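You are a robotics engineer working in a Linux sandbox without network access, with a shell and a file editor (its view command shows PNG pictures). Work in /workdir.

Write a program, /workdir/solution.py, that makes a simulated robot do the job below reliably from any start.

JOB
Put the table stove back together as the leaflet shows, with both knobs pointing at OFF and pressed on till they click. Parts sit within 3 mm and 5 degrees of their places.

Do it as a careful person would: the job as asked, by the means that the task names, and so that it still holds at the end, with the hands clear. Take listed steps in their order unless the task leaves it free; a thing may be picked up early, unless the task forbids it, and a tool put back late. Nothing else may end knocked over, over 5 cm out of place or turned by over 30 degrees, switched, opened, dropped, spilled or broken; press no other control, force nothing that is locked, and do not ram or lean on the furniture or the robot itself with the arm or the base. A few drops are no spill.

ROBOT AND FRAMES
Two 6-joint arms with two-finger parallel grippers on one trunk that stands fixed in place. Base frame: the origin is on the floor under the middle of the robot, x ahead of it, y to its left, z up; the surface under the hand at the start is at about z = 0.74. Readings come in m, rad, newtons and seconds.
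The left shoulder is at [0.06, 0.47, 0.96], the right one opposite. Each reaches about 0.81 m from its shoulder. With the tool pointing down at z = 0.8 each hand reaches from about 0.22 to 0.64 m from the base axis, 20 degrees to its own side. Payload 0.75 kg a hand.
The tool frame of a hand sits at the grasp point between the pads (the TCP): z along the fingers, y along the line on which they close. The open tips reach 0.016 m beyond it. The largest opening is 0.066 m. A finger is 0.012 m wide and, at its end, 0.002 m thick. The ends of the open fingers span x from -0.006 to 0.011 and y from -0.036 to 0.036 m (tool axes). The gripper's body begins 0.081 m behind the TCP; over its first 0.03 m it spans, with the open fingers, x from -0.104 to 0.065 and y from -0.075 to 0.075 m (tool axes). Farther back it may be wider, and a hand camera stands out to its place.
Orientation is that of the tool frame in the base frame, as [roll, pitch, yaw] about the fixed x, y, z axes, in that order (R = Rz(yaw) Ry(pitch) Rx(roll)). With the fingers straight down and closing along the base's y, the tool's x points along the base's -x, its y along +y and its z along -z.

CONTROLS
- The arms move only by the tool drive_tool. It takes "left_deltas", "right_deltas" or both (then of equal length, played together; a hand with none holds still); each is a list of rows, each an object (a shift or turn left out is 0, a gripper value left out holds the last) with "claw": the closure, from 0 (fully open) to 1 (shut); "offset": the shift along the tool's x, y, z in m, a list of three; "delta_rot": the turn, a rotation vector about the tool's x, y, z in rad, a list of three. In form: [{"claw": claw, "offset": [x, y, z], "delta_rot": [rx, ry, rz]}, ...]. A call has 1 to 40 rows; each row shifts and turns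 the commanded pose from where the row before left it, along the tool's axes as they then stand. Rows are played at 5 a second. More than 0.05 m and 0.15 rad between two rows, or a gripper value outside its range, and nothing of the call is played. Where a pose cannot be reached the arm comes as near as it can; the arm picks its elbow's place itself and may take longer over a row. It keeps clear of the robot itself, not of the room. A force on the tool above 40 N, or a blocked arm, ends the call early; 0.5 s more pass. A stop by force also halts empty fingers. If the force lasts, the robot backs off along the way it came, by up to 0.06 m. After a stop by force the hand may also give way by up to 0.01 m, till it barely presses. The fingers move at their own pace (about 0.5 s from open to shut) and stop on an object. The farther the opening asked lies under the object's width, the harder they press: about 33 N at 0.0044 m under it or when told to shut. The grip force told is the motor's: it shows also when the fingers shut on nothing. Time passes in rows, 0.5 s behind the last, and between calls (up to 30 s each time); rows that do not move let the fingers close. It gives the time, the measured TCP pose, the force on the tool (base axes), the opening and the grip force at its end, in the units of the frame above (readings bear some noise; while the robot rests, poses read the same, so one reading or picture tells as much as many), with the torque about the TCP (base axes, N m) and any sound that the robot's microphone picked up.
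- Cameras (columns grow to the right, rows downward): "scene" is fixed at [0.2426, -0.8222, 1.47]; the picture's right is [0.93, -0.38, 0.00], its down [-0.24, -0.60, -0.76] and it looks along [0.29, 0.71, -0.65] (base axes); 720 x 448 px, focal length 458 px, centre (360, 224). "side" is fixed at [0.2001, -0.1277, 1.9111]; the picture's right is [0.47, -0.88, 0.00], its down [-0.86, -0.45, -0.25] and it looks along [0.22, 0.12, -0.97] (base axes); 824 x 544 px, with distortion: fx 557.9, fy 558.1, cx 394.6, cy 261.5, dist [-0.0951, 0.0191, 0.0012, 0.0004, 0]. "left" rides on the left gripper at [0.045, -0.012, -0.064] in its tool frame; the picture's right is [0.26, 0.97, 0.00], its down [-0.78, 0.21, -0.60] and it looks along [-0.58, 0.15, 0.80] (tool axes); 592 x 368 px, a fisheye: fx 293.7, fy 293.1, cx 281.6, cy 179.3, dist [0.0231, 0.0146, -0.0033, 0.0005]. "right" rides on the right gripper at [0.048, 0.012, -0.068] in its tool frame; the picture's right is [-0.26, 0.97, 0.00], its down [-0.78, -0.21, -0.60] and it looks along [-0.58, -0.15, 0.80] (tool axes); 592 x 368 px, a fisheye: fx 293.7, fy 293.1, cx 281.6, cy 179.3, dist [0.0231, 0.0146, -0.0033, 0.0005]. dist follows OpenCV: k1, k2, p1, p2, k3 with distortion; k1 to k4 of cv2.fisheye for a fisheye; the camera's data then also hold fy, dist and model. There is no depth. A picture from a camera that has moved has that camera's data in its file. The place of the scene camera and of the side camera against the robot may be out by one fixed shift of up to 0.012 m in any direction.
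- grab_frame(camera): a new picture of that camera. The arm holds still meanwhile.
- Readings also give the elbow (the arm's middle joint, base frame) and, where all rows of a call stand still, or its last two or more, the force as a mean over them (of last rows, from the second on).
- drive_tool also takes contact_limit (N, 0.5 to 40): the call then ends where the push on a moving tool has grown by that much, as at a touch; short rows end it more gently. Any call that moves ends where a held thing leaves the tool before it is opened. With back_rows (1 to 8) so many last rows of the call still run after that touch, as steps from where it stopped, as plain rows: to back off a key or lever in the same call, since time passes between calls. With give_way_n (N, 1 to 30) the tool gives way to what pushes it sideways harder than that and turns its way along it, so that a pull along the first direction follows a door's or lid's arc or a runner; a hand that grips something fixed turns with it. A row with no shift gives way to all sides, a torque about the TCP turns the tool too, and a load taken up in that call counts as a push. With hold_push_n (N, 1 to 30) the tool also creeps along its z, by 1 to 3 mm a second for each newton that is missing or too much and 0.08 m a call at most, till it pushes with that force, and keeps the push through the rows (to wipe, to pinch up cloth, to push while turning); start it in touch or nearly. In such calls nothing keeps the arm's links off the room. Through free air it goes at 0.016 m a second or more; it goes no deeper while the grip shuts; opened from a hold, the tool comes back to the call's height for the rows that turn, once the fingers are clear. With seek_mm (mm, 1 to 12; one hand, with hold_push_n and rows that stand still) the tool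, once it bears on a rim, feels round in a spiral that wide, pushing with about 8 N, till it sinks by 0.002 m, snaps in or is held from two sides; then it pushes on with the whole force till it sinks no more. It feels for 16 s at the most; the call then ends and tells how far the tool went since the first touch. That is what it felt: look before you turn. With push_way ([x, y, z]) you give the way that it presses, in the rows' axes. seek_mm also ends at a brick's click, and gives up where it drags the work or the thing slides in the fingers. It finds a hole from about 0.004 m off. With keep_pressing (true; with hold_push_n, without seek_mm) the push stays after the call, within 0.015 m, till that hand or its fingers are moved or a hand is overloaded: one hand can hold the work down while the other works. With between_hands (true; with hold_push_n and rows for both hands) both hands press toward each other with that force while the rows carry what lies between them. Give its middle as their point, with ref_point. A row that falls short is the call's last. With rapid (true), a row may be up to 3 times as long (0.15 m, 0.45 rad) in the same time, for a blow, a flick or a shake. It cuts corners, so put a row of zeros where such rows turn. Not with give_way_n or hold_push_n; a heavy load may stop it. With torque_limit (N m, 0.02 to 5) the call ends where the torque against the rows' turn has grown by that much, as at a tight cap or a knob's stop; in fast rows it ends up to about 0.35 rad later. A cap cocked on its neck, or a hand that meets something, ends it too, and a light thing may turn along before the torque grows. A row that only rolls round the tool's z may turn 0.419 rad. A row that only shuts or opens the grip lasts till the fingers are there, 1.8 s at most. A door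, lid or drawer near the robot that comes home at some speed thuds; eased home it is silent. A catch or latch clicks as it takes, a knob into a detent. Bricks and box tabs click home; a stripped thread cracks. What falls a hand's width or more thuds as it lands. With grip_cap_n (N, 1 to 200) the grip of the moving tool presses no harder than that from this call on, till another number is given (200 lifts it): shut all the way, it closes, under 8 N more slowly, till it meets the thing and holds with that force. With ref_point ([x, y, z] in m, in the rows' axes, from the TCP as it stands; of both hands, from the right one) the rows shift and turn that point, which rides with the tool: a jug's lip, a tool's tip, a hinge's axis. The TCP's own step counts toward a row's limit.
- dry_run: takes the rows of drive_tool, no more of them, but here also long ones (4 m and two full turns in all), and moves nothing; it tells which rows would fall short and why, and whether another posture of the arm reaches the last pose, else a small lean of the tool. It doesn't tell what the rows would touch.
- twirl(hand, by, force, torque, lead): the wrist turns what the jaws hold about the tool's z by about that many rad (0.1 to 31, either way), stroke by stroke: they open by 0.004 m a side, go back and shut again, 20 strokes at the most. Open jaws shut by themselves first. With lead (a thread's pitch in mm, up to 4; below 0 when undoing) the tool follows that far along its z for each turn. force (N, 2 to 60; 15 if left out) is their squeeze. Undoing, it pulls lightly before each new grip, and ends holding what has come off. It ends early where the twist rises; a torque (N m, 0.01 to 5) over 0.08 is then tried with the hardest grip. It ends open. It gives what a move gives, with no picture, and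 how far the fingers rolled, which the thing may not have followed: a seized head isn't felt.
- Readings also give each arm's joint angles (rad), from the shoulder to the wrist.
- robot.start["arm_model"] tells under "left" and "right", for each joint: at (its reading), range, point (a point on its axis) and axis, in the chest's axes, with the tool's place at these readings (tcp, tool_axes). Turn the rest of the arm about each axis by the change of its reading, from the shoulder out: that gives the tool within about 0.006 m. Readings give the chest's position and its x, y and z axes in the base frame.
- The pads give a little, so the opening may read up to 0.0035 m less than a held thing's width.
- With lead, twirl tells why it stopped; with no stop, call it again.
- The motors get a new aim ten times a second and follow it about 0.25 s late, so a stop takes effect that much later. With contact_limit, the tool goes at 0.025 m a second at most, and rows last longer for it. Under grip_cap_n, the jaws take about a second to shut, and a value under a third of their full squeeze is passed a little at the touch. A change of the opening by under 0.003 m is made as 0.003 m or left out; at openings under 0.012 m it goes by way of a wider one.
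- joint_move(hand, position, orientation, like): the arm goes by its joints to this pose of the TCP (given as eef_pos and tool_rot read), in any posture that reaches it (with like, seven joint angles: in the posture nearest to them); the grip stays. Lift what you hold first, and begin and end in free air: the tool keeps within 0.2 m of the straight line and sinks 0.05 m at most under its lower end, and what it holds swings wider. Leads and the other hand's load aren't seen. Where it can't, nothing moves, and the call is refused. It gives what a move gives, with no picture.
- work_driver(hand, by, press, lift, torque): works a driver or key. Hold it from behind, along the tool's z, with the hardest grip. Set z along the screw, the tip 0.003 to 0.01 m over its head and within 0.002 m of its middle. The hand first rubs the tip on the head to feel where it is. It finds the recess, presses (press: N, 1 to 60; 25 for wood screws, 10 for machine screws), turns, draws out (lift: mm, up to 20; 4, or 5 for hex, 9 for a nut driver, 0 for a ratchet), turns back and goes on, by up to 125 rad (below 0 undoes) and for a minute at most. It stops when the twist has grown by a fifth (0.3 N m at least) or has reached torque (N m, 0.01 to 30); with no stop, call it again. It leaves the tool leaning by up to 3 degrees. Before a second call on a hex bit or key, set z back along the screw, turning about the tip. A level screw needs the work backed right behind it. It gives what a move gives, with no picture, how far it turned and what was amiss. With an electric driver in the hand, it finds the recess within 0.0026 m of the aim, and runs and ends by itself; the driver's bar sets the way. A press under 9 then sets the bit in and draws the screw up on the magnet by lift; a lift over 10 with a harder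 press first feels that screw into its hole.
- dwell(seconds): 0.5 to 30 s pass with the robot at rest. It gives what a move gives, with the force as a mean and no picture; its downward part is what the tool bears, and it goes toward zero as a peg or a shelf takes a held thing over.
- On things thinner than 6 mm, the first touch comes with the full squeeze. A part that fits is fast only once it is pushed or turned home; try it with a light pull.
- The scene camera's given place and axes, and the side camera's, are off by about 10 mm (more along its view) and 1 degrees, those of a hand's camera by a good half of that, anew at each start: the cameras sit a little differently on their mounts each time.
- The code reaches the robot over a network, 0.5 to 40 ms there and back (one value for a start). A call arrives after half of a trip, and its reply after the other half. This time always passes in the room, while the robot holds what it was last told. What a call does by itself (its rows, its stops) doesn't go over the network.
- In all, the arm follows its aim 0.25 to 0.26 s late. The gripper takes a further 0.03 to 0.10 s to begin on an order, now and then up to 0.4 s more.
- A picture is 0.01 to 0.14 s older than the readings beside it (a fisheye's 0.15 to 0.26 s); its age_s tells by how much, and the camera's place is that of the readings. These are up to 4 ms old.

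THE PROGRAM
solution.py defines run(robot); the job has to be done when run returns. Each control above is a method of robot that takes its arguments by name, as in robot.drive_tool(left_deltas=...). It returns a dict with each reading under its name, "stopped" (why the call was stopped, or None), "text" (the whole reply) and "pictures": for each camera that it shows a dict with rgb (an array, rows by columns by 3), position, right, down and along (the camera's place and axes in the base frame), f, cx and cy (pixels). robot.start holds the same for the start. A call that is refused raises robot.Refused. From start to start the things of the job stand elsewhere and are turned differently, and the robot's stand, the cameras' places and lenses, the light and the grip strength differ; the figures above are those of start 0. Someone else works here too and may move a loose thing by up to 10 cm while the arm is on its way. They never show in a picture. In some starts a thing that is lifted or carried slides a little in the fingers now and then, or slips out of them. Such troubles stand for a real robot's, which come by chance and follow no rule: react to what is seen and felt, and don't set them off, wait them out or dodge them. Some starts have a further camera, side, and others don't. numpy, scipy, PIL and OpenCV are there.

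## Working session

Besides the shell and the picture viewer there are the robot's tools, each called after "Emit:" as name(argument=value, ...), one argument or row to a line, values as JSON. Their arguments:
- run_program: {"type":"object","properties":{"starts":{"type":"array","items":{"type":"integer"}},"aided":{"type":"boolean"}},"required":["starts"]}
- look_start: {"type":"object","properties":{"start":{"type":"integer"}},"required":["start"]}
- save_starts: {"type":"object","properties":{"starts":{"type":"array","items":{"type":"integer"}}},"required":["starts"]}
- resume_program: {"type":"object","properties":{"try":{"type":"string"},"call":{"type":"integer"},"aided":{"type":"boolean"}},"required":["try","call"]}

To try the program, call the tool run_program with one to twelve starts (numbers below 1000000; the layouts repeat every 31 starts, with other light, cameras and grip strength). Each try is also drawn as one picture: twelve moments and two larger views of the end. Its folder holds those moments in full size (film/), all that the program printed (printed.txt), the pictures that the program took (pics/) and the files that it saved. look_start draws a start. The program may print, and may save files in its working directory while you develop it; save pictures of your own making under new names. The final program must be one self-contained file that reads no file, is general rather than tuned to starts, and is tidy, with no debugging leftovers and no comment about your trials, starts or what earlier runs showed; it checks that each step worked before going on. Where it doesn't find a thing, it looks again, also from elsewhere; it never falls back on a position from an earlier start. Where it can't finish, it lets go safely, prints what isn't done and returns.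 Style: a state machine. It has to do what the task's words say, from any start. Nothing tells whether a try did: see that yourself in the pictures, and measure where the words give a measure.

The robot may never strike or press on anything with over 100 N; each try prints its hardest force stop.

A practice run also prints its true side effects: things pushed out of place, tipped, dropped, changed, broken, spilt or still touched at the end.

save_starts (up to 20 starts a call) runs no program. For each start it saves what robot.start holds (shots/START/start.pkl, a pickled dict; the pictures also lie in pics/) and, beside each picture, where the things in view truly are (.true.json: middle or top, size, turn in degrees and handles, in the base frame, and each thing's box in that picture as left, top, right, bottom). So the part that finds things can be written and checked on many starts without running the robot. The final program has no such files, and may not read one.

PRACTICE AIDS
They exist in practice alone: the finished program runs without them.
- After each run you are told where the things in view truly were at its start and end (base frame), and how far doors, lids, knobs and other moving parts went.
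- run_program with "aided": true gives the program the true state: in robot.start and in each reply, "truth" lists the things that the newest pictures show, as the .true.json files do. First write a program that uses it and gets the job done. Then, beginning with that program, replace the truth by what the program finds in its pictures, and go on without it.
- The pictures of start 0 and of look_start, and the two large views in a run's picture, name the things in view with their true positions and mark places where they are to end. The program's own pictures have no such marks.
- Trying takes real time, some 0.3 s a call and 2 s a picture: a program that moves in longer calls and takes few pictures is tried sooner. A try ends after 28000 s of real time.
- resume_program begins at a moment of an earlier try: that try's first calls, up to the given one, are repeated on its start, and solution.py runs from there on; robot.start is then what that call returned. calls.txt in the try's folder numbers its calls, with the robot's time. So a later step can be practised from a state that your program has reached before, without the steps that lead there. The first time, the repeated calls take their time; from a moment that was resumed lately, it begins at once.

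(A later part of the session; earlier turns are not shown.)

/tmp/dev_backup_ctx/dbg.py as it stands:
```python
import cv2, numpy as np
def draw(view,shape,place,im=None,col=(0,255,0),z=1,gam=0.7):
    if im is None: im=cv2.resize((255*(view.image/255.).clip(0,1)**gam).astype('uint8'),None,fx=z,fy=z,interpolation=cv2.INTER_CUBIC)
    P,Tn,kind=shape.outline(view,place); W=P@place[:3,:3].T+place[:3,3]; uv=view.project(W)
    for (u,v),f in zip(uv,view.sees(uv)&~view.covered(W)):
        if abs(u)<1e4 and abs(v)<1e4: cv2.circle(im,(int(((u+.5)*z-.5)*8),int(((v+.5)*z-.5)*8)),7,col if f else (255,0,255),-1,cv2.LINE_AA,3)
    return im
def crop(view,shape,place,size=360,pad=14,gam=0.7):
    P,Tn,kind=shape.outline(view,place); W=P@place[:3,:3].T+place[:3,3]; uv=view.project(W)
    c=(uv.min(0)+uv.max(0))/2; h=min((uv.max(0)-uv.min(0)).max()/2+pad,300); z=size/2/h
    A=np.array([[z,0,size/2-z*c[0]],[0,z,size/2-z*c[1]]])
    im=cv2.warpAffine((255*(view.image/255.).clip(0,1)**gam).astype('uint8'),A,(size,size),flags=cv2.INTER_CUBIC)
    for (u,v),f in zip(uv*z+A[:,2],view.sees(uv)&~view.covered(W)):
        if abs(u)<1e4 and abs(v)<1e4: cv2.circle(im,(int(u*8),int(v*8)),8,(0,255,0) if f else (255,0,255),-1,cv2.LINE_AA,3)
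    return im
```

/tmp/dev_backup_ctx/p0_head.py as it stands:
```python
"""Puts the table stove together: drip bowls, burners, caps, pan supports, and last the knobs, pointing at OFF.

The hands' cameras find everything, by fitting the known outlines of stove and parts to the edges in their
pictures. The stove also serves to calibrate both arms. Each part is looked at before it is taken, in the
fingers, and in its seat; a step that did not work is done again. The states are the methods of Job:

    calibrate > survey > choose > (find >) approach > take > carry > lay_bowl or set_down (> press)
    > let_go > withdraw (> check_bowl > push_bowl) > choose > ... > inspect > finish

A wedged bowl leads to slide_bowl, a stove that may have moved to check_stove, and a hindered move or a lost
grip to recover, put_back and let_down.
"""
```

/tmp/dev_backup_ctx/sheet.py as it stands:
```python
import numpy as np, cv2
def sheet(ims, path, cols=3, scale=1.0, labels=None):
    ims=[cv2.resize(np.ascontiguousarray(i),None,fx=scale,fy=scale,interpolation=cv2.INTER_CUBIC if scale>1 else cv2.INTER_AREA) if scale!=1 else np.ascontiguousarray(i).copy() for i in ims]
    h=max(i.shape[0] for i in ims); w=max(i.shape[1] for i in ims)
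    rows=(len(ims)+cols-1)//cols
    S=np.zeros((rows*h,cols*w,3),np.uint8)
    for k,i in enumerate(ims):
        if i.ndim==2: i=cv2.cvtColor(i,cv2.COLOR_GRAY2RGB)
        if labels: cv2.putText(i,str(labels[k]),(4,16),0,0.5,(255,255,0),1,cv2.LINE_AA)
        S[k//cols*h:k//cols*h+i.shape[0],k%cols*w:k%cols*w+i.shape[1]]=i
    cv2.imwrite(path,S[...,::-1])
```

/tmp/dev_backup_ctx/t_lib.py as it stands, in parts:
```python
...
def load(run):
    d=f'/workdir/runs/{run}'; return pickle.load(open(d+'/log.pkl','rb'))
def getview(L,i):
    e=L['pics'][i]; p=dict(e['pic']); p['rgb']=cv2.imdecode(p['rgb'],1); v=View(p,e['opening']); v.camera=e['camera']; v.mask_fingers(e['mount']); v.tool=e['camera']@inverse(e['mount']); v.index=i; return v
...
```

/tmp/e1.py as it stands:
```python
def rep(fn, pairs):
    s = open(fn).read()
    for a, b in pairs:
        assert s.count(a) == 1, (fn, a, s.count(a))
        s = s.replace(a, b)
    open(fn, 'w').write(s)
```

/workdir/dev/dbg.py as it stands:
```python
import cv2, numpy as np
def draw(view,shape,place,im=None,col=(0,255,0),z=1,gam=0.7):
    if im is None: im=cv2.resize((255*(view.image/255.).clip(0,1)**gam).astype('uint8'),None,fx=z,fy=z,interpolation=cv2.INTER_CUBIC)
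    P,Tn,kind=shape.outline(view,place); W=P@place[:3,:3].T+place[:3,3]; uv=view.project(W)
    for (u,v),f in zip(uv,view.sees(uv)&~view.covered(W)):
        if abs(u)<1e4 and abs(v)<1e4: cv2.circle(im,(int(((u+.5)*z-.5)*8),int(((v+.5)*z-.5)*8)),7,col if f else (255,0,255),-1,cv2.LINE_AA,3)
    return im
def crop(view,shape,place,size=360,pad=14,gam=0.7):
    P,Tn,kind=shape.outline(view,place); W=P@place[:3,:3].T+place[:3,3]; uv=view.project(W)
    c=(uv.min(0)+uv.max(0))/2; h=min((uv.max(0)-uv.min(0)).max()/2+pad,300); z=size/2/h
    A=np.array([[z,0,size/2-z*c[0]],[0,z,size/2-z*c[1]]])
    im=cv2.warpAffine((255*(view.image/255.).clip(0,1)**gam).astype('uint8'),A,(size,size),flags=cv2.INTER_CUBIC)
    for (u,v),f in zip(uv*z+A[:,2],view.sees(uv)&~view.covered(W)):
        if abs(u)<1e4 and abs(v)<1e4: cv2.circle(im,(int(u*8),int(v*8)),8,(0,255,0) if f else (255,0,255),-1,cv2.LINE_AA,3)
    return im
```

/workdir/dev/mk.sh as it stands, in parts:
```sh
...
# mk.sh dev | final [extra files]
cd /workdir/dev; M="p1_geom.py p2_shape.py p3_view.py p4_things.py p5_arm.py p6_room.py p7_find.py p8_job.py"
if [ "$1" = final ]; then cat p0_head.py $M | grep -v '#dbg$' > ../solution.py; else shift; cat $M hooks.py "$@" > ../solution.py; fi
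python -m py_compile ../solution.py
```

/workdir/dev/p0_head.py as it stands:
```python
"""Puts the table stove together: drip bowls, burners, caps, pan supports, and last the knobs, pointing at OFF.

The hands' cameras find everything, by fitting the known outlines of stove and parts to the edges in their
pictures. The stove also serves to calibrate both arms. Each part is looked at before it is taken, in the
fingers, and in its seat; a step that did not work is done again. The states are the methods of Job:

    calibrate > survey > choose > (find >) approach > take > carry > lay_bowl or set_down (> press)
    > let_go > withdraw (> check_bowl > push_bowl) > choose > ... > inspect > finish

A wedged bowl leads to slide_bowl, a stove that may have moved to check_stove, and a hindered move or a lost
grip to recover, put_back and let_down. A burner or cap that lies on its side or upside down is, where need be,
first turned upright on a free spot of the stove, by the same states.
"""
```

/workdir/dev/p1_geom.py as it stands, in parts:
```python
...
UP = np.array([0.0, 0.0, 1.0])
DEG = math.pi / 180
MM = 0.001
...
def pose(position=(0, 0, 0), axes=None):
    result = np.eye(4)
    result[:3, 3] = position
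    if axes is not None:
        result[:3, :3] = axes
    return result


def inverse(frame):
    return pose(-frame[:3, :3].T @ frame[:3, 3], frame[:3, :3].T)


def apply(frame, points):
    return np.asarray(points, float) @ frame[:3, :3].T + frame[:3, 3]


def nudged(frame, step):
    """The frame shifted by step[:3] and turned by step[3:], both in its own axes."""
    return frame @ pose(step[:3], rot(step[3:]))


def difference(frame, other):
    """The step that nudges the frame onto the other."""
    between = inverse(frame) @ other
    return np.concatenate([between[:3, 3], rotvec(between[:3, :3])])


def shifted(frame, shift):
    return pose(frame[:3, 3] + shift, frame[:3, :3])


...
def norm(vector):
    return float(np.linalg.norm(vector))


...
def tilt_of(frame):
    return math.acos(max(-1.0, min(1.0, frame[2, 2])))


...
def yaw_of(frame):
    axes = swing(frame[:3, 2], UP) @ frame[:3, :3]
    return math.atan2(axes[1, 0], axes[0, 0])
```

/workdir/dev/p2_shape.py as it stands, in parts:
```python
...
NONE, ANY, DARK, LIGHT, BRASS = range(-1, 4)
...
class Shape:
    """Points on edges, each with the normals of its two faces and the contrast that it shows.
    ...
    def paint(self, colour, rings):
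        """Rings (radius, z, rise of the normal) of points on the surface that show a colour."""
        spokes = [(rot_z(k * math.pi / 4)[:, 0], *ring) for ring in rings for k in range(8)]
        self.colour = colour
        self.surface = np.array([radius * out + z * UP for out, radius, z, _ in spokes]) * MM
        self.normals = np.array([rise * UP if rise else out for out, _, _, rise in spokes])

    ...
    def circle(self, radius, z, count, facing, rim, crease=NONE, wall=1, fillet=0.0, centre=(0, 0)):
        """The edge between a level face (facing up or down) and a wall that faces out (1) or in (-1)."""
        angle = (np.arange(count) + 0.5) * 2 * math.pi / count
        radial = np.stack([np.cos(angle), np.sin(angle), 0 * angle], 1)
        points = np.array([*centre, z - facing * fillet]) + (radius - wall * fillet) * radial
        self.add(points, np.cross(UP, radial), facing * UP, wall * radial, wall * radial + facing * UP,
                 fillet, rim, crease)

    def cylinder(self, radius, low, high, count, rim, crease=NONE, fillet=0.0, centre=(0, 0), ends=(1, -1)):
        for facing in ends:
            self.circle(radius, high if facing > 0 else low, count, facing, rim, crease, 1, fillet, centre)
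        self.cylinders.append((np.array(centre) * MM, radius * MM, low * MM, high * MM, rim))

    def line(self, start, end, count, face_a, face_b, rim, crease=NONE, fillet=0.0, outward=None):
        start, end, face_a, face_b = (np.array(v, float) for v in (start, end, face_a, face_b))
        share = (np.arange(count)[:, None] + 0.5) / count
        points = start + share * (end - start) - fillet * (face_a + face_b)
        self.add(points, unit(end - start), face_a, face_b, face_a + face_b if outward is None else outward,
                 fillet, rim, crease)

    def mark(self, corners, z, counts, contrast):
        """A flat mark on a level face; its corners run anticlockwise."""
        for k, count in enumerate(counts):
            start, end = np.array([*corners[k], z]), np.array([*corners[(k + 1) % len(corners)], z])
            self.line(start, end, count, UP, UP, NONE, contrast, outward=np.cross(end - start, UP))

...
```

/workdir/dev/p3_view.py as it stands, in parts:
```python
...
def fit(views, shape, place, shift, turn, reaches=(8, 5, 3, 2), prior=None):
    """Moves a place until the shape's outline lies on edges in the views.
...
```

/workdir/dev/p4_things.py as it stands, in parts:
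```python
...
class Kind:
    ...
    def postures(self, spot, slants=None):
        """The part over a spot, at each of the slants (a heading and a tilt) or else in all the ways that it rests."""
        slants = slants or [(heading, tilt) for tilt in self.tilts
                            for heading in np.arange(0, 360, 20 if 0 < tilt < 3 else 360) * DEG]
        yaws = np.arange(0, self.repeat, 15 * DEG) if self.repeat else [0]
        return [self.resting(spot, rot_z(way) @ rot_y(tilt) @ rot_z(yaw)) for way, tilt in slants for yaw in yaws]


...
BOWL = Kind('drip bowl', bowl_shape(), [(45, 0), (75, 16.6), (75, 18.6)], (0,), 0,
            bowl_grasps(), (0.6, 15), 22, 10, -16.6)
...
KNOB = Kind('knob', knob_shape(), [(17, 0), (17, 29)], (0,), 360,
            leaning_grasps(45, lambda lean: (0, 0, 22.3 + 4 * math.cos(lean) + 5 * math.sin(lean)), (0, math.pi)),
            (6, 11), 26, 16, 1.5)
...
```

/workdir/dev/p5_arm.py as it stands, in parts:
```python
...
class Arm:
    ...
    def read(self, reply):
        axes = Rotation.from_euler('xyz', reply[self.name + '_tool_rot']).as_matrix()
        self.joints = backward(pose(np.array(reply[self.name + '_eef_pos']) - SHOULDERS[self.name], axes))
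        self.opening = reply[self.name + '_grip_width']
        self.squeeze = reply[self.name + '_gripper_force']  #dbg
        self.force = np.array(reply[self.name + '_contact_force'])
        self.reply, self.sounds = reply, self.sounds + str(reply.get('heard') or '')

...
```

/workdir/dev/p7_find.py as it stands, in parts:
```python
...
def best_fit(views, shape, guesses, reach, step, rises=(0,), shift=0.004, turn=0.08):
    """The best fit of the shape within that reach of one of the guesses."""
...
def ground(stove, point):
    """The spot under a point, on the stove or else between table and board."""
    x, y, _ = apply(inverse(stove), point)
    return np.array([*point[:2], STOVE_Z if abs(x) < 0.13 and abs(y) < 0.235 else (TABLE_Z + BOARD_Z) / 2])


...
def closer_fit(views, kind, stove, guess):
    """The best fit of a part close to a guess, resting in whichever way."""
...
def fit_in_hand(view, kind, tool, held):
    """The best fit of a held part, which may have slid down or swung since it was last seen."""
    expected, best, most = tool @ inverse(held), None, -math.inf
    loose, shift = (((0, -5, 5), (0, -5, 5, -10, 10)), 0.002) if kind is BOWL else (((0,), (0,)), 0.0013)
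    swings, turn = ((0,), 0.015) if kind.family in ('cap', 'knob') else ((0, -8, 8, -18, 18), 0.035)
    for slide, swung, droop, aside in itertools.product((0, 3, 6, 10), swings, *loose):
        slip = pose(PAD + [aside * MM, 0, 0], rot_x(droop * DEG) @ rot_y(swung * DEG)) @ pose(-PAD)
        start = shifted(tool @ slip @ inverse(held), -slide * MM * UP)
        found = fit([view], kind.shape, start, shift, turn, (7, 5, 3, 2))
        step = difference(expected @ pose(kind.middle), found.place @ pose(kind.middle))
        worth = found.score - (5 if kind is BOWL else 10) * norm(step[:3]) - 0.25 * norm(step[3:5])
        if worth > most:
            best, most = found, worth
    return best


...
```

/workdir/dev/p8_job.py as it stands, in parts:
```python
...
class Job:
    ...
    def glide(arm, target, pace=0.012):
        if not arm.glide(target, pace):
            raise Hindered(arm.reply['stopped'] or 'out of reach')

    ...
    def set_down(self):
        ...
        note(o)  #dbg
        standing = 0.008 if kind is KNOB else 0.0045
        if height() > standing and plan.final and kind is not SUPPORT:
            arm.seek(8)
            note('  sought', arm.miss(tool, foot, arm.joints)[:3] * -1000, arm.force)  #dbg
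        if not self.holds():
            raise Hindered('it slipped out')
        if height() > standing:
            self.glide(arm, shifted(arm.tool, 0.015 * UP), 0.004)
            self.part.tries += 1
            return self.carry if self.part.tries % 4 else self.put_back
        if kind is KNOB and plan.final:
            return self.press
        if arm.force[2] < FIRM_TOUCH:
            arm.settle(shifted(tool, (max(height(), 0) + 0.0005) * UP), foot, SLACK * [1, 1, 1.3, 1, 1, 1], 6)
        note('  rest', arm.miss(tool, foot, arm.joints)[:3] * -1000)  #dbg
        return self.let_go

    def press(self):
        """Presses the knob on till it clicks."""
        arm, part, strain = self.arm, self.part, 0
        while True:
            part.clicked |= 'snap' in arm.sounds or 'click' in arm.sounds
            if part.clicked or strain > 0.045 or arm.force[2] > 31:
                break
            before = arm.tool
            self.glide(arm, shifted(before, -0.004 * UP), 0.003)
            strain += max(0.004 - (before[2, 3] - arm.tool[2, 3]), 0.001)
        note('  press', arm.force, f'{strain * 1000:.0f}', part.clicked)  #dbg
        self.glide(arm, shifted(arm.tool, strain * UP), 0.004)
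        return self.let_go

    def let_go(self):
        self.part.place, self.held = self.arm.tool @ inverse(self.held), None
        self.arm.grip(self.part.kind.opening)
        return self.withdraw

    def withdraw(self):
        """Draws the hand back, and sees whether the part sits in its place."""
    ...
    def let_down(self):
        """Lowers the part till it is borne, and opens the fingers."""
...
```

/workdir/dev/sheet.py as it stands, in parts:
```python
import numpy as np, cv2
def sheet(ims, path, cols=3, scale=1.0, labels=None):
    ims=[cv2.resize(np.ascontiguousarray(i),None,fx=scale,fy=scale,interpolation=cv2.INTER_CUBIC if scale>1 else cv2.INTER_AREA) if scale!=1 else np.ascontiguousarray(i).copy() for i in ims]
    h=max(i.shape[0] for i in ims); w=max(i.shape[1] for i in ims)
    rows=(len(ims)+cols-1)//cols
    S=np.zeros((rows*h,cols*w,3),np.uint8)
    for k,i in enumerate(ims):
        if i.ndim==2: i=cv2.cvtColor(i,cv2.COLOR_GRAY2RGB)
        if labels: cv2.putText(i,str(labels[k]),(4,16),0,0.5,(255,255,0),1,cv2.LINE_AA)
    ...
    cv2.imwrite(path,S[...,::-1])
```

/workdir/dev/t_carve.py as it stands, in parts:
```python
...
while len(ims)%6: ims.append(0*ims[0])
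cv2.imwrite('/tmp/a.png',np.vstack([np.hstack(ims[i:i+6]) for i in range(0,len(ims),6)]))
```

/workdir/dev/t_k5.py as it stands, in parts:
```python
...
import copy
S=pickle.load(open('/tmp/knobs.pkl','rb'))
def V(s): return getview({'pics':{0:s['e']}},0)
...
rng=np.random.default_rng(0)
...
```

```bash
cd /workdir/runs; cat > /tmp/le.py <<'EOF'
import glob,re,numpy as np,collections,sys
np.set_printoptions(suppress=True,precision=1)
E=collections.defaultdict(list)
for run in sys.argv[1:]:
    for d in sorted(glob.glob(f'/workdir/runs/{run}_*/notes.txt')):
        part=None
        for l in open(d):
            m=re.search(r' take \w+ (.*)',l)
            if m: part=m[1]
            m=re.search(r'(p\d+) +load w ([\d.]+) q([\d.]+)/(\d+) \[(.*?)\] +TRUE \[(.*?)\] tilt (\d+)',l)
            if m:
                t=np.array(m[6].split(),float)-[.6,.1,.3]; E[part].append(t)
                lim=4.5 if 'bowl' in part else 2.6
                if (abs(t).max()>lim or float(m[3])<.5) and ('knob' not in part or int(run)>41): print(d.split('/')[-2],m[1],part,'q',m[3],m[4],np.array(m[5].split(),float),'err',t,'tilt',m[7])
for k,v in E.items(): print(k,len(v),np.mean(v,0),np.std(v,0))
EOF
python /tmp/le.py 031 032 033 040 041
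```

```text
031_start10 p43 small cap q 0.47 23 [ 1.6 -0.4  0.5  8.3  8.2] err [-0.5  0.4 -0.1] tilt 5
031_start10 p48 large cap q 0.48 28 [-0.7 -0.3 -0.4 -2.6  0.8] err [0.  0.  0.9] tilt 1
031_start15 p34 small burner q 0.79 54 [-1.   1.7 -0.8 -7.9  1.3] err [ 0.7  3.4 -0.6] tilt 80
031_start23 p50 large cap q 0.41 24 [ 1.5 -0.1 -1.3 -3.8  3.8] err [-0.5 -0.5  2.4] tilt 0
031_start25 p50 pan support q 0.93 51 [-0.5 -0.1 -0.1 -0.4 -2. ] err [ 2.7 -0.2 -1.4] tilt 5
031_start28 p23 drip bowl q 0.62 52 [  7.4  -0.1   0.5   3.2 -17.2] err [ 0.2 -5.   0.9] tilt 27
031_start28 p45 large cap q 0.43 24 [ 1.3  0.1 -0.1 -0.3  3.6] err [ 0.2 -0.3  0.7] tilt 0
032_start32 p53 large cap q 0.35 20 [ -0.    0.   -0.1 -11.1 -14.4] err [-0.4  0.5  0.6] tilt 0
032_start37 p37 small burner q 0.69 47 [ -1.3   0.8  -0.4 -17.1   1.6] err [3.7 4.2 0.7] tilt 79
032_start37 p53 pan support q 0.93 54 [ 0.5  0.3  0.1  5.  -3.1] err [ 4.7 -2.1 -1.7] tilt 5
032_start37 p57 pan support q 0.94 59 [ 0.4 -0.2 -0.2  0.1 -3.1] err [-2.8  0.4 -2.2] tilt 1
032_start40 p23 drip bowl q 0.71 55 [-1.8 -1.2  1.4  3.6 10. ] err [5.8 1.9 0.1] tilt 27
032_start40 p31 drip bowl q 0.70 31 [  0.6   1.5  -2.2  17.1 -21.4] err [-1.6 -1.   5. ] tilt 17
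032_start40 p61 pan support q 0.91 52 [-0.2  0.8  0.5 -0.  -2.2] err [ 3.9 -0.9 -1.3] tilt 4
032_start42 p55 large cap q 0.45 26 [ 1.1 -0.3 -0.5  8.  -1.2] err [0.  0.1 1.2] tilt 1
033_start45 p66 large cap q 0.47 28 [ 0.6 -0.2 -0.1 -0.8  1.3] err [0.  0.1 0.6] tilt 1
033_start45 p70 large cap q 0.49 29 [ 0.4  0.4 -0.   6.4 -0.6] err [ 0.4 -0.1  1.1] tilt 0
040_start0 p26 drip bowl q 0.79 41 [-1.3  2.5 -2.  35.8  7.4] err [2.2 2.1 5.9] tilt 27
040_start20 p221 large cap q 0.49 28 [-0.3 -0.5  0.  -1.8 -3.4] err [0.3 0.2 0.9] tilt 0
040_start22 p59 large cap q 0.48 28 [ 0.7 -0.2  0.8 -0.4  0.5] err [-0.2  0.5  0.7] tilt 0
040_start3 p59 large cap q 0.37 22 [ 0.7 -0.1 -0.5  5.6 -0.5] err [0.4 0.1 0.6] tilt 1
040_start5 p63 large cap q 0.45 26 [ 1.   0.7 -0.6  3.3  1. ] err [ 0.7 -0.4  1. ] tilt 0
041_start10 p64 large cap q 0.46 25 [-0.7 -0.4 -0.2 -1.1  2.8] err [0.5 0.2 0.9] tilt 0
041_start13 p60 pan support q 0.95 40 [ -2.4   0.1  -7.    0.3 141.3] err [ 1.5 -0.1 -2.7] tilt 10
041_start13 p65 pan support q 0.88 36 [-0.9 -0.2 -1.   5.7 24.9] err [ 0.4  0.4 -3.4] tilt 3
041_start14 p23 drip bowl q 0.72 34 [ -5.6   2.3  -3.9  -3.  -63.6] err [3.  1.2 5.2] tilt 27
041_start15 p37 small burner q 0.83 55 [ -1.5   1.7  -1.6 -17.8   4.1] err [ 2.8  3.8 -0.8] tilt 80
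041_start15 p63 pan support q 0.98 53 [ -3.9   0.1 -10.5   0.3 212. ] err [ 2.7 -0.2 -0.8] tilt 13
041_start17 p39 small burner q 0.95 59 [  0.2   1.6   0.2 -20.7  -6. ] err [0.2 3.6 0. ] tilt 16
041_start17 p55 pan support q 0.97 72 [-0.5 -0.4 -0.2 -2.8 12.3] err [ 2.8  0.4 -1.4] tilt 2
041_start18 p58 pan support q 0.88 52 [ -2.5  -0.3  -7.1  -0.3 147.1] err [ 0.6  0.7 -3.1] tilt 10
041_start18 p59 pan support q 0.87 55 [-0.2  0.3 -2.9  0.8 53.5] err [ 0.3  1.  -2.8] tilt 4
drip bowl 185 [0.7 0.1 0.5] [1.1 0.9 1.3]
small burner 104 [ 0.5  0.1 -0.2] [0.7 1.  0.7]
large burner 101 [ 0.   0.3 -0.4] [0.5 0.6 0.6]
small cap 88 [ 0.3 -0.3  0.5] [0.7 0.7 0.5]
large cap 101 [-0.   0.3  0.4] [0.5 0.6 0.6]
pan support 188 [ 0.5  0.1 -1.4] [0.9 0.6 0.7]
knob 195 [-0.1  0.1  0.7] [1.  0.7 1.3]
```

```bash
cd /workdir/runs; grep -h -E "   press " 0[2-4]*/notes.txt | awk '{print $NF}' | sort | uniq -c; grep -E -A8 "   press .*False" 0[234]*/notes.txt | grep -E "press|after" | sed -E 's/ +/ /g' | cut -c1-170; grep -h -B3 -E " press (left|right) knob" 0[34]*/notes.txt | grep " down " | sed -E 's/.*\(([^)]*)\)F(-?[0-9]+)$/\1/' | awk -F, '{printf "%d\n",$3+0.5}' | sort -n | uniq -c | tr '\n' ' '; grep -h "sought" 0[34]*/notes.txt | wc -l
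```

```text
      1 13.502690995587194
      1 14.299087591159152
      1 16.383169876158824
      1 18.54529439081363
      1 18.616145573342106
      1 21.896410893930884
      1 846.8025316542764
      1 847.0885661589066
      1 847.5169273279188
      1 847.725266380527
      1 847.9512720872696
      1 848.0186128354986
      1 848.025466325842
      1 848.1165959438738
      1 849.1985408627063
      1 850.353375497203
      1 850.440809654006
      1 850.530171285823
      1 851.9999548762462
      1 852.8809139282105
      1 853.1988502943357
      1 853.3011252971186
      5 False
    130 True
022_start17/notes.txt: 742 p63 press [-5.9 -7. 33.4] 31 False
022_start17/notes.txt- 751 p64 after q0.88/56 [-0.5 -0.4 -0.4] tilt 1.4 yaw -0.2 TRUE [0.4 0.4 1. ] tilt 0 yaw 0 z 3
030_start28/notes.txt: 706 p63 press [-4.7 6.6 31. ] 27 False
030_start28/notes.txt- 715 p64 after q0.78/50 [ 0.1 0.5 -1.6] tilt 0.9 yaw -0.4 TRUE [ 0.8 -0.1 -0. ] tilt 0 yaw 0 z 1
030_start28/notes.txt: 734 p65 press [-3.4 6.3 31.1] 24 False
030_start28/notes.txt- 743 p66 after q0.80/51 [-0.6 0.3 -0.1] tilt 0.7 yaw -0.8 TRUE [ 0.8 -0.1 -0. ] tilt 0 yaw 0 z 1
030_start28/notes.txt: 759 p67 press [-5.1 7.2 31.8] 27 False
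030_start28/notes.txt- 767 p68 after q0.80/51 [-0.4 0.3 -0.2] tilt 0.7 yaw -0.6 TRUE [ 0.8 -0.1 -0. ] tilt 0 yaw 0 z 1
041_start17/notes.txt: 853 p68 press [ 1.8 1.8 33.5] 24 False
041_start17/notes.txt- 862 p69 after q0.39/25 [0.2 2.4 1.1] tilt 0.3 yaw -0.2 TRUE [1.2 8.4 8. ] tilt 38 yaw -3 z 2
     16 0      28 1      18 2       3 3       1 5       1 6       1 7       1 8       2 9       2 10       5 11      10 12       9 13       4 14       1 18 50
```

```bash
cd /workdir/runs; awk '/approach left knob/{f=1} f' 030_start28/notes.txt | grep -v -E "stove|choose|approach" | sed -E 's/ +/ /g; s/\[ /[/g; s/ \]/]/g' | cut -c1-170 | head -60; echo; for f in 03[12]*/notes.txt 041*/notes.txt; do awk -v f=$f '/ take /{k=$4" "$5" "$6} /sought/{print f, k, $0}' $f; done | sed -E 's/ +/ /g; s/\[ /[/g; s/ \]/]/g; s/\/notes.txt//' | grep knob | cut -c1-120
```

```text
 626 p58 plan left cost 0.07 lean 0>0 final True
 639 p59 pre left knob s0.72 q0.89/57 at [-193. 24.5 -46.7] tilt 1 moved [0.4 0.1 -0.9]
 639 p59 plan left cost 0.08 lean 0>0 final True
 639 p59 take left knob
 644 p59 closed 8.0 25 [-0.1 -0.4 0.3]
 648 p60 load w 8.0 q0.91/29 [-0.9 -0.3 0. 1.6 -9.] TRUE [0.3 -0. 0.9] tilt 0 yaw -35 z -17
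 648 p60 carry left knob
 654 p61 load w 7.9 q0.66/21 [0.9 0.6 -0.2 -2. 4.6] TRUE [0.2 -0.3 1.1] tilt 1 yaw 0 z 36
 654 p61 set_down left knob
 664 p61 down [-0.3 -0. 1.3] (1.5,-1.9,14.2)F3 (-0.6,-0.1,11.7)F2 (-0.5,0.0,11.6)F6 (0.3,-0.2,11.1)F12
 670 p61 !! left stopped in row 3 (left hand): it sank and bears again, or is held from two sides; the commanded pose is now the measured one None
 670 p61 sought [0.5 -0.3 -0.3] [2.6 -2.1 3.2]
 670 p61 press left knob
 673 p61 !! left None snap
 673 p61 press [-0.9 0.2 17.4] 11 True
 674 p61 let_go left knob
 675 p61 withdraw left knob
 681 p62 after q0.77/49 [3.2 1.2 -8.6] tilt 5.6 yaw -0.5 TRUE [0.8 -0.1 -0.] tilt 0 yaw 0 z 1
 681 p62 plan left cost 0.17 lean 0>0 final True
 685 p63 pre left knob s0.63 q0.78/50 at [-96.2 33. 16.1] tilt 1 moved [-3.9 -1. 8.7]
 685 p63 plan left cost 0.08 lean 0>0 final True
 685 p63 take left knob
 699 p63 closed 8.0 25 [-0. 0.7 0.9]
 699 p63 press left knob
 706 p63 press [-4.7 6.6 31.] 27 False
 709 p63 let_go left knob
 710 p63 withdraw left knob
 715 p64 after q0.78/50 [0.1 0.5 -1.6] tilt 0.9 yaw -0.4 TRUE [0.8 -0.1 -0.] tilt 0 yaw 0 z 1
 715 p64 plan left cost 0.08 lean 0>0 final True
 719 p65 pre left knob s0.61 q0.78/50 at [-95.8 33.2 15.7] tilt 1 moved [0.7 -0.4 1.2]
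 719 p65 plan left cost 0.08 lean 0>0 final True
 719 p65 take left knob
 728 p65 closed 8.0 25 [-0.1 0.5 1.]
 728 p65 press left knob
 734 p65 press [-3.4 6.3 31.1] 24 False
 736 p65 let_go left knob
 737 p65 withdraw left knob
 743 p66 after q0.80/51 [-0.6 0.3 -0.1] tilt 0.7 yaw -0.8 TRUE [0.8 -0.1 -0.] tilt 0 yaw 0 z 1
 743 p66 plan left cost 0.08 lean 0>0 final True
 746 p67 pre left knob s0.62 q0.80/51 at [-96.2 33.4 15.7] tilt 1 moved [1. 0. -0.2]
 746 p67 plan left cost 0.08 lean 0>0 final True
 746 p67 take left knob
 751 p67 closed 8.0 25 [0.8 0.1 0.6]
 751 p67 press left knob
 759 p67 press [-5.1 7.2 31.8] 27 False
 761 p67 let_go left knob
 762 p67 withdraw left knob
 767 p68 after q0.80/51 [-0.4 0.3 -0.2] tilt 0.7 yaw -0.6 TRUE [0.8 -0.1 -0.] tilt 0 yaw 0 z 1
 767 p68 plan left cost 0.08 lean 0>0 final True
 770 p69 pre left knob s0.59 q0.75/48 at [-91.4 33.9 7.8] tilt 6 moved [5.7 0.6 -8.]
 770 p69 plan left cost 0.17 lean 0>0 final True
 770 p69 take left knob
 779 p69 !! left stopped in row 3 (left hand): the force on the tool passed its limit at 40 N (the readings are from after the stop); the commanded pose is now the measur
 780 p69 closed 8.0 25 [-0.2 0.2 -7.]
 782 p69 !! left None pop
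 784 p70 load w 8.0 q0.66/23 [-0.2 0.5 1.7 12.9 159.8] TRUE [-2.6 -0.4 6.7] tilt 0 yaw 0 z 41
 784 p70 carry left knob
 788 p71 load w 8.0 q0.66/23 [-0.6 -0.3 1. 1.1 -5.7] TRUE [-2.8 0.2 5.4] tilt 10 yaw 0 z 38
 788 p71 set_down left knob
 796 p71 down [-0.1 -0.9 -0.3] (-1.2,0.9,11.5)F1 (1.8,-0.7,8.3)F4 (1.9,0.6,4.8)F3 (1.8,0.7,2.0)F2

031_start10 right knob 802 p66 sought [-0. 0.6 0.4] [-5.1 -3.9 0.1]
031_start15 left knob 726 p62 sought [1.5 -0.3 0.3] [0.9 -0.4 2.1]
031_start2 left knob 800 p66 sought [-0. -0.9 1.8] [0.1 0. 1.4]
031_start23 left knob 784 p66 sought [-0.3 0.4 -0.1] [-4.1 2.9 0.9]
031_start26 left knob 675 p60 sought [0.6 -0.1 0.4] [-3.6 4.4 0.1]
032_start32 right knob 900 p78 sought [1.1 0.4 0.6] [-5.5 -7.1 -0.6]
032_start35 left knob 705 p61 sought [0.5 1.1 -0.5] [2.1 1.9 2.6]
032_start35 right knob 749 p65 sought [0.1 0.5 0.3] [1.7 0.8 1.8]
032_start36 left knob 683 p58 sought [0.4 -0.3 -1.1] [9.8 -11.9 2.8]
032_start37 left knob 761 p66 sought [1.2 -0.3 -0.9] [5.8 -6.7 3.8]
032_start44 left knob 739 p67 sought [2. 0.4 -4.] [-8.4 10.3 -3.3]
041_start10 left knob 948 p77 sought [1.1 0.3 -0.8] [3.2 4.2 2.5]
041_start12 right knob 750 p63 sought [2.3 -0.1 13.2] [7.4 8.1 10.3]
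041_start12 right knob 788 p64 sought [2.4 2.8 12.6] [7.3 7.5 8.5]
041_start12 right knob 828 p65 sought [2.6 0.9 12.8] [9.9 12.1 11.4]
041_start12 right knob 908 p70 sought [3.3 0.4 12.] [9.8 10.4 11.4]
041_start12 right knob 938 p71 sought [2.8 2.5 11.5] [2.4 1.2 8.6]
041_start12 right knob 971 p72 sought [1.3 0.9 11.5] [5.8 5.7 11.3]
041_start13 left knob 821 p69 sought [1. -0.7 0.3] [-3.5 6.5 0.7]
041_start14 left knob 787 p66 sought [2.6 -0.7 -4.3] [-4.5 6.7 -0.5]
041_start14 right knob 842 p70 sought [0.9 0.6 0.7] [1.3 1.9 3.]
041_start16 left knob 700 p60 sought [0.5 -0.1 0.] [-2. 1. 0.7]
041_start18 left knob 752 p63 sought [-0.4 -0.3 0.8] [-2.8 4.8 1.9]
041_start18 right knob 808 p67 sought [0.8 -0.5 0.7] [-5. -4.8 -0.8]
```

```bash
cd /workdir/dev; export OMP_NUM_THREADS=1; python - <<'EOF'
exec(open('/tmp/e1.py').read())
rep('p7_find.py', [
('''    """The best fit of a held part, which may have slid down or swung since it was last seen."""
''', '''    """The best fit of a held part, which may have slid down, swung or shifted along the pads since it was seen."""
'''),
('''    loose, shift = (((0, -5, 5), (0, -5, 5, -10, 10)), 0.002) if kind is BOWL else (((0,), (0,)), 0.0013)
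''', ''),
('''    for slide, swung, droop, aside in itertools.product((0, 3, 6, 10), swings, *loose):
''', '''    droops, shift, doubt = ((0, -5, 5), 0.002, 5) if kind is BOWL else ((0,), 0.0013, 10)
    asides = {BOWL: (0, -5, 5, -10, 10), KNOB: (0, -4, 4)}.get(kind, (0,))
    for slide, swung, droop, aside in itertools.product((0, 3, 6, 10), swings, droops, asides):
'''),
("found.score - (5 if kind is BOWL else 10) * norm", "found.score - doubt * norm"),
])
rep('p8_job.py', [
("""            self.glide(arm, shifted(arm.tool, 0.015 * UP), 0.004)
            self.part.tries += 1
            return self.carry if self.part.tries % 4 else self.put_back
""", """            return self.lift_off
"""),
("""        self.glide(arm, shifted(arm.tool, strain * UP), 0.004)
        return self.let_go
""", """        self.glide(arm, shifted(arm.tool, strain * UP), 0.004)
        return self.let_go if part.clicked else self.lift_off

    def lift_off(self):
        \"\"\"Lifts a part that has not gone home, to aim it anew or, now and then, to take it anew.\"\"\"
        self.glide(self.arm, shifted(self.arm.tool, 0.018 * UP), 0.004)
        self.part.tries += 1
        return self.carry if self.part.tries % 4 else self.put_back
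"""),
])
rep('p0_head.py', [
("""A wedged bowl leads to slide_bowl, a stove that may have moved to check_stove, and a hindered move or a lost
grip to recover, put_back and let_down. A burner or cap that lies on its side or upside down is, where need be,
first turned upright on a free spot of the stove, by the same states.
""", """A part that does not go home leads to lift_off, a wedged bowl to slide_bowl, a stove that may have moved to
check_stove, and a hindered move or a lost grip to recover, put_back and let_down. A burner or cap that lies on
its side or upside down is, where need be, first turned upright on a free spot of the stove, by the same states.
""")])
EOF
cat > t_k10.py <<'EOF'
from t_k5 import *
for s in A: del s['v']
E=[]
for s in A:
    v=V(s); f=fit_in_hand(v,KNOB,v.tool,inverse(s['exp'])@v.tool); E.append(difference(s['true']@pose([0,0,.007]),f.place@pose([0,0,.007]))*[1000,1000,1000,57,57,57])
E=np.array(E); R=E-np.median(E,0); print('load',np.median(E,0),R.std(0),abs(R).max(0))
for tag in ('pre','after'):
    E=[]
    for s in [s for s in S if s['tag']==tag and s['tilt']<2]:
        v=V(s); g=nudged(s['true'],np.r_[rng.normal(0,1,3)*MM,0,0,rng.normal(0,.03)])
        f=closer_fit([v],KNOB,s['e']['stove'],g) if tag=='pre' else best_fit([v],KNOB.shape,[g],0.006,0.0015,(-0.002,0.002),0.003,0.05)
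        d=difference(s['true']@pose([0,0,.025]),f.place@pose([0,0,.025])); E.append(np.r_[d[:3]*1000,norm(d[3:5])/DEG,d[5]/DEG,f.score*100])
        if abs(E[-1][4])>3.5 or E[-1][3]>4 or abs(d[:3]).max()>.003: print('  ',s['run'],s['i'],E[-1],s['t']['yaw'])
    E=np.array(E); R=E-np.median(E,0); print(tag,np.median(E,0),1.48*np.median(abs(R),0),abs(R).max(0))
EOF
python t_k10.py
```

```text
load [-0.6 -0.2 -0.3  0.1  0.   0. ] [0.6 0.5 0.7 0.4 0.4 0.5] [2.7 2.  2.7 1.4 1.5 1.6]
   030_start20 92 [-1.3 -0.8 -1.5  7.3  1.7 68.3] -57.0
   031_start20 61 [-0.5  0.4 -1.4  7.4 -1.6 66.6] -56.0
   032_start31 62 [-0.9  0.1 -1.5  7.  -1.6 65.7] -55.0
   033_start47 94 [-1.5  0.8 -1.2  7.3 -1.6 69.3] -125.0
   033_start48 114 [-1.3 -0.6 -1.3  7.1  1.8 64.1] -55.0
   033_start48 118 [-1.8 -0.6 -1.6  6.5 -0.3 64.4] -56.0
   040_start0 216 [-0.7 -0.3 -1.8  7.2 -1.6 64.4] -55.0
   040_start0 220 [ -0.9   0.   -2.2  13.9 162.1  63.6] -55.0
   040_start20 257 [-0.9  0.2 -1.5  6.8 -1.1 65.7] -56.0
   040_start20 261 [-1.2 -0.3 -1.7  7.5 -0.5 67.6] -57.0
   040_start22 94 [-1.5  0.2 -2.   7.4 -1.1 62.1] -99.0
   041_start12 68 [-1.2  0.4 -1.7  6.7 -0.8 64.1] -55.0
   041_start13 71 [ 0.6  0.7 -1.   2.1 85.7 61.3] -52.0
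   041_start17 66 [-1.7 -0.5 -2.3  7.  -0.2 66. ] -55.0
pre [-0.5 -0.1 -0.2  0.6 -0.6 66.4] [0.6 0.5 0.7 0.5 1.  3.9] [  3.1   1.8   2.   13.3 162.7   8.8]
   031_start23 67 [-1.1  0.6 -3.1  5.4 -0.2 59.6] -90.0
   032_start31 61 [-1.7  0.  -1.4  6.2 -1.5 68.6] -90.0
   032_start31 65 [-0.7 -0.3 -1.9  4.4 -0.9 59.3] -90.0
   033_start47 97 [-1.7  1.3 -1.1  5.5  0.8 66. ] -90.0
after [-0.4 -0.  -0.6  0.7 -0.2 64.4] [0.5 0.4 0.6 0.5 0.7 3.7] [2.6 1.9 2.5 5.6 2.1 9. ]
```

```bash
cd /workdir/dev; export OMP_NUM_THREADS=1; cat > t_k11.py <<'EOF'
from t_lib import *
S=pickle.load(open('/tmp/knobs.pkl','rb'))
def V(s): return getview({'pics':{0:s['e']}},0)
ims=[]
for key in (('030_start20',92),('032_start31',62),('040_start0',220),('041_start13',71)):
    s=[s for s in S if (s['run'],s['i'])==key and s['tag']=='pre'][0]; v=V(s)
    f=closer_fit([v],KNOB,s['e']['stove'],s['true']); g=fit([v],KNOB.shape,s['true'],.004,(.001,.001,.05),(7,5,3,2))
    for h in (f,g):
        im=crop(v,KNOB.shape,h.place,460,8,.55); cv2.putText(im,f"{key} s{h.score:.2f} t{tilt_of(h.place)/DEG:.0f} y{yaw_of(h.place)/DEG:.0f}",(5,20),0,.6,(255,255,0),2); ims.append(im)
    print(key, 'logged yaw',yaw_of(s['place'])/DEG,'true',yaw_of(s['true'])/DEG)
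cv2.imwrite('/tmp/a.png',np.vstack([np.hstack(ims[i:i+4]) for i in range(0,len(ims),4)])[...,::-1])
EOF
python t_k11.py
```

```text
('030_start20', 92) logged yaw 34.78031244561527 true 32.991017149638836
('032_start31', 62) logged yaw 34.976996157946864 true 35.33197946065556
('040_start0', 220) logged yaw 34.725866451298344 true 35.16799707520708
('041_start13', 71) logged yaw 33.209234846166595 true 38.10564951501897
```

View /tmp/a.png

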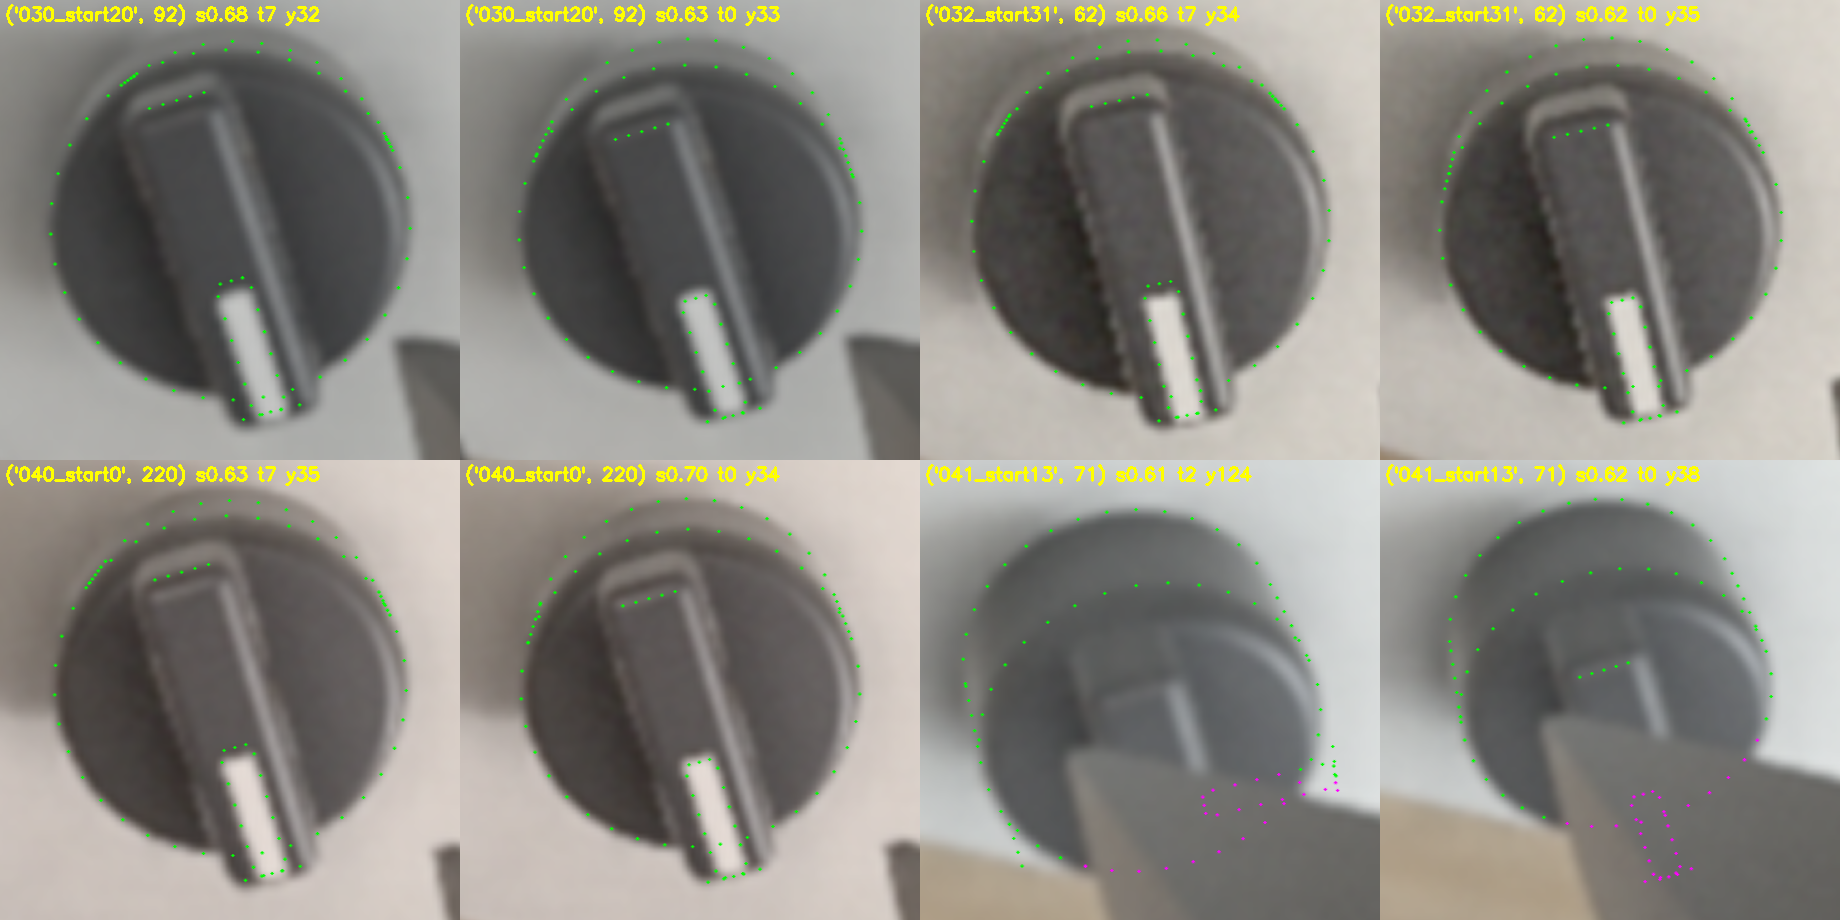

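```bash
cd /workdir/dev; export OMP_NUM_THREADS=1; cat > t_k12.py <<'EOF'
from t_lib import *
S=pickle.load(open('/tmp/knobs.pkl','rb'))
def V(s): return getview({'pics':{0:s['e']}},0)
def shape3(bar=1,h=18,f0=1.5,zs=16.3,disc=0,z0=0):
    shape = Shape()
    shape.circle(17,z0,36,-1,DARK,fillet=f0)
    shape.cylinder(17, 0, h, 36, DARK, fillet=1.5, ends=(1,))
    shape.mark([(2.5, -1.5), (15, -1.5), (15, 1.5), (2.5, 1.5)], 29, (6, 3, 6, 3), LIGHT)
    shape.circle(17, zs, 36, 1, NONE, DARK)
    if disc: shape.circle(disc, 20, 30, 1, NONE, DARK)
    for end in (1, -1):
        if bar: shape.line((14 * end, -3, 29), (14 * end, 3, 29), 5, UP, (end, 0, 0), NONE, DARK)
        shape.line((15.3 * end, -3.5, 29), (15.3 * end, 3.5, 29), 4, UP, (end, 0, 0), DARK, fillet=1)
    shape.paint(DARK, [(12, 18, 1), (17, 9, 0)])
    return shape
VAR={'base':(shape3(),.12),'tight':(shape3(),(.02,.02,.12)),'f0.5':(shape3(f0=.5),.12),'f0.5 z.5':(shape3(f0=.5,z0=.5),.12),'f.5 tight':(shape3(f0=.5,z0=.5),(.02,.02,.12)),'f.5 tight nobar':(shape3(f0=.5,z0=.5,bar=0),(.02,.02,.12))}
rng=np.random.default_rng(0); E={}
for s in [s for s in S if s['tilt']<2]:
    v=V(s); tag=s['tag']; g=nudged(s['true'],np.r_[rng.normal(0,1,3)*MM,0,0,rng.normal(0,.03)])
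    exp=nudged(s['true'],np.array([rng.normal(0,1.8),rng.normal(0,.3),rng.normal(0,1.3)+(5 if rng.random()<.25 else 0),0,0,0])*MM+[0,0,0,*rng.normal(0,.01,3)])
    for n,(sh,turn) in VAR.items():
        KNOB.shape=sh
        if tag=='pre': f=best_fit([v],sh,[g]+KNOB.postures(ground(s['e']['stove'],apply(g,KNOB.middle))),0.008,0.002,(-0.003,0.003),0.005,turn)
        elif tag=='after': f=best_fit([v],sh,[g],0.006,0.0015,(-0.002,0.002),0.003,np.minimum(turn,0.05))
        else: f=fit_in_hand(v,KNOB,v.tool,inverse(exp)@v.tool)
        z=pose([0,0,.007 if tag=='load' else .025])
        d=difference(s['true']@z,f.place@z); E.setdefault((tag,n),[]).append(np.r_[d[:3]*1000,norm(d[3:5])/DEG,d[5]/DEG,f.score*100])
for k in sorted(E):
    e=np.array(E[k]); R=e-np.median(e,0); print(f'{k[0]:6s}{k[1]:16s}',np.median(e,0),1.48*np.median(abs(R),0)[:5],np.sort(abs(R),0)[-3][:5],abs(R).max(0)[:5])
EOF
time python t_k12.py
```

```text
after base             [-0.4 -0.1 -0.6  0.7 -0.2 64.2] [0.6 0.4 0.7 0.5 0.8] [1.7 1.6 1.3 4.5 1.6] [2.2 1.8 2.2 5.7 1.7]
after f.5 tight        [-0.3 -0.1 -0.6  0.4 -0.3 65.1] [0.5 0.4 0.5 0.2 0.6] [1.7 1.5 1.4 0.4 1.3] [1.8 1.7 1.7 0.6 2.1]
after f.5 tight nobar  [-0.4 -0.1 -0.5  0.5 -0.3 67.7] [0.5 0.4 0.5 0.1 0.6] [1.6 1.5 1.3 0.5 1.3] [1.8 1.7 1.5 0.5 2. ]
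after f0.5             [-0.4 -0.1 -0.6  1.  -0.2 65.9] [0.5 0.4 0.6 0.4 0.7] [1.7 1.5 1.3 2.9 1.6] [2.  1.7 2.2 5.2 1.8]
after f0.5 z.5         [-0.4 -0.1 -0.5  0.8 -0.2 65.3] [0.5 0.4 0.5 0.5 0.8] [1.7 1.5 1.4 3.3 1.6] [2.1 1.9 2.3 5.5 1.7]
after tight            [-0.4 -0.1 -0.6  0.3 -0.3 64.4] [0.5 0.4 0.5 0.2 0.6] [1.7 1.5 1.4 0.5 1.3] [1.9 1.7 1.5 0.6 2.1]
load  base             [-0.5 -0.1 -0.3  0.5 -0.  70.5] [0.6 0.5 0.6 0.3 0.5] [1.7 1.5 2.2 1.1 1.2] [2.5 1.9 3.6 1.2 1.5]
load  f.5 tight        [-0.5 -0.2 -0.3  0.5 -0.  70.4] [0.6 0.5 0.6 0.3 0.5] [1.8 1.6 2.2 1.1 1.2] [2.4 1.8 2.6 1.2 1.4]
load  f.5 tight nobar  [-0.5 -0.2 -0.3  0.6 -0.  70.2] [0.6 0.5 0.6 0.3 0.5] [1.8 1.6 2.  1.1 1.2] [2.3 1.9 2.6 1.2 1.4]
load  f0.5             [-0.3 -0.2 -0.3  0.6 -0.  70.2] [0.6 0.5 0.6 0.3 0.4] [1.6 1.5 1.7 1.1 1.3] [2.3 1.9 2.3 1.4 1.4]
load  f0.5 z.5         [-0.5 -0.2 -0.3  0.5 -0.  70.4] [0.6 0.5 0.6 0.3 0.5] [1.8 1.6 2.2 1.1 1.2] [2.4 1.8 2.6 1.2 1.4]
load  tight            [-0.5 -0.1 -0.3  0.5 -0.  70.5] [0.6 0.5 0.6 0.3 0.5] [1.7 1.5 2.2 1.1 1.2] [2.5 1.9 3.6 1.2 1.5]
pre   base             [-0.5 -0.  -0.3  0.6 -0.8 65.9] [0.5 0.5 0.6 0.4 0.9] [1.5 1.7 1.8 6.8 2.3] [ 3.1  1.8  2.2  6.9 37.5]
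pre   f.5 tight        [-0.3 -0.1 -0.3  0.4 -0.6 66.7] [0.5 0.5 0.6 0.2 0.7] [1.5 1.5 1.3 0.6 1.9] [ 2.9  1.8  1.4  0.8 37.6]
pre   f.5 tight nobar  [-0.4 -0.1 -0.3  0.6 -0.5 67.3] [0.5 0.5 0.5 0.1 0.8] [1.6 1.6 1.4 0.4 1.8] [ 3.   1.7  1.5  0.5 22.6]
pre   f0.5             [-0.4 -0.1 -0.3  1.3 -0.6 67.5] [0.5 0.5 0.6 0.6 1. ] [1.4 1.6 1.4 6.  2.1] [ 3.   1.6  1.7  6.2 37.6]
pre   f0.5 z.5         [-0.4 -0.  -0.3  0.9 -0.6 66.6] [0.5 0.5 0.6 0.5 1. ] [1.5 1.6 1.7 6.5 2.3] [ 3.   1.7  1.9  6.6 37.6]
pre   tight            [-0.4 -0.1 -0.3  0.3 -0.5 65.7] [0.5 0.5 0.5 0.2 0.7] [1.4 1.5 1.3 0.7 1.8] [ 3.   1.7  1.5  0.9 85.9]
real	3m5.621s
user	3m4.519s
sys	0m0.254s
```

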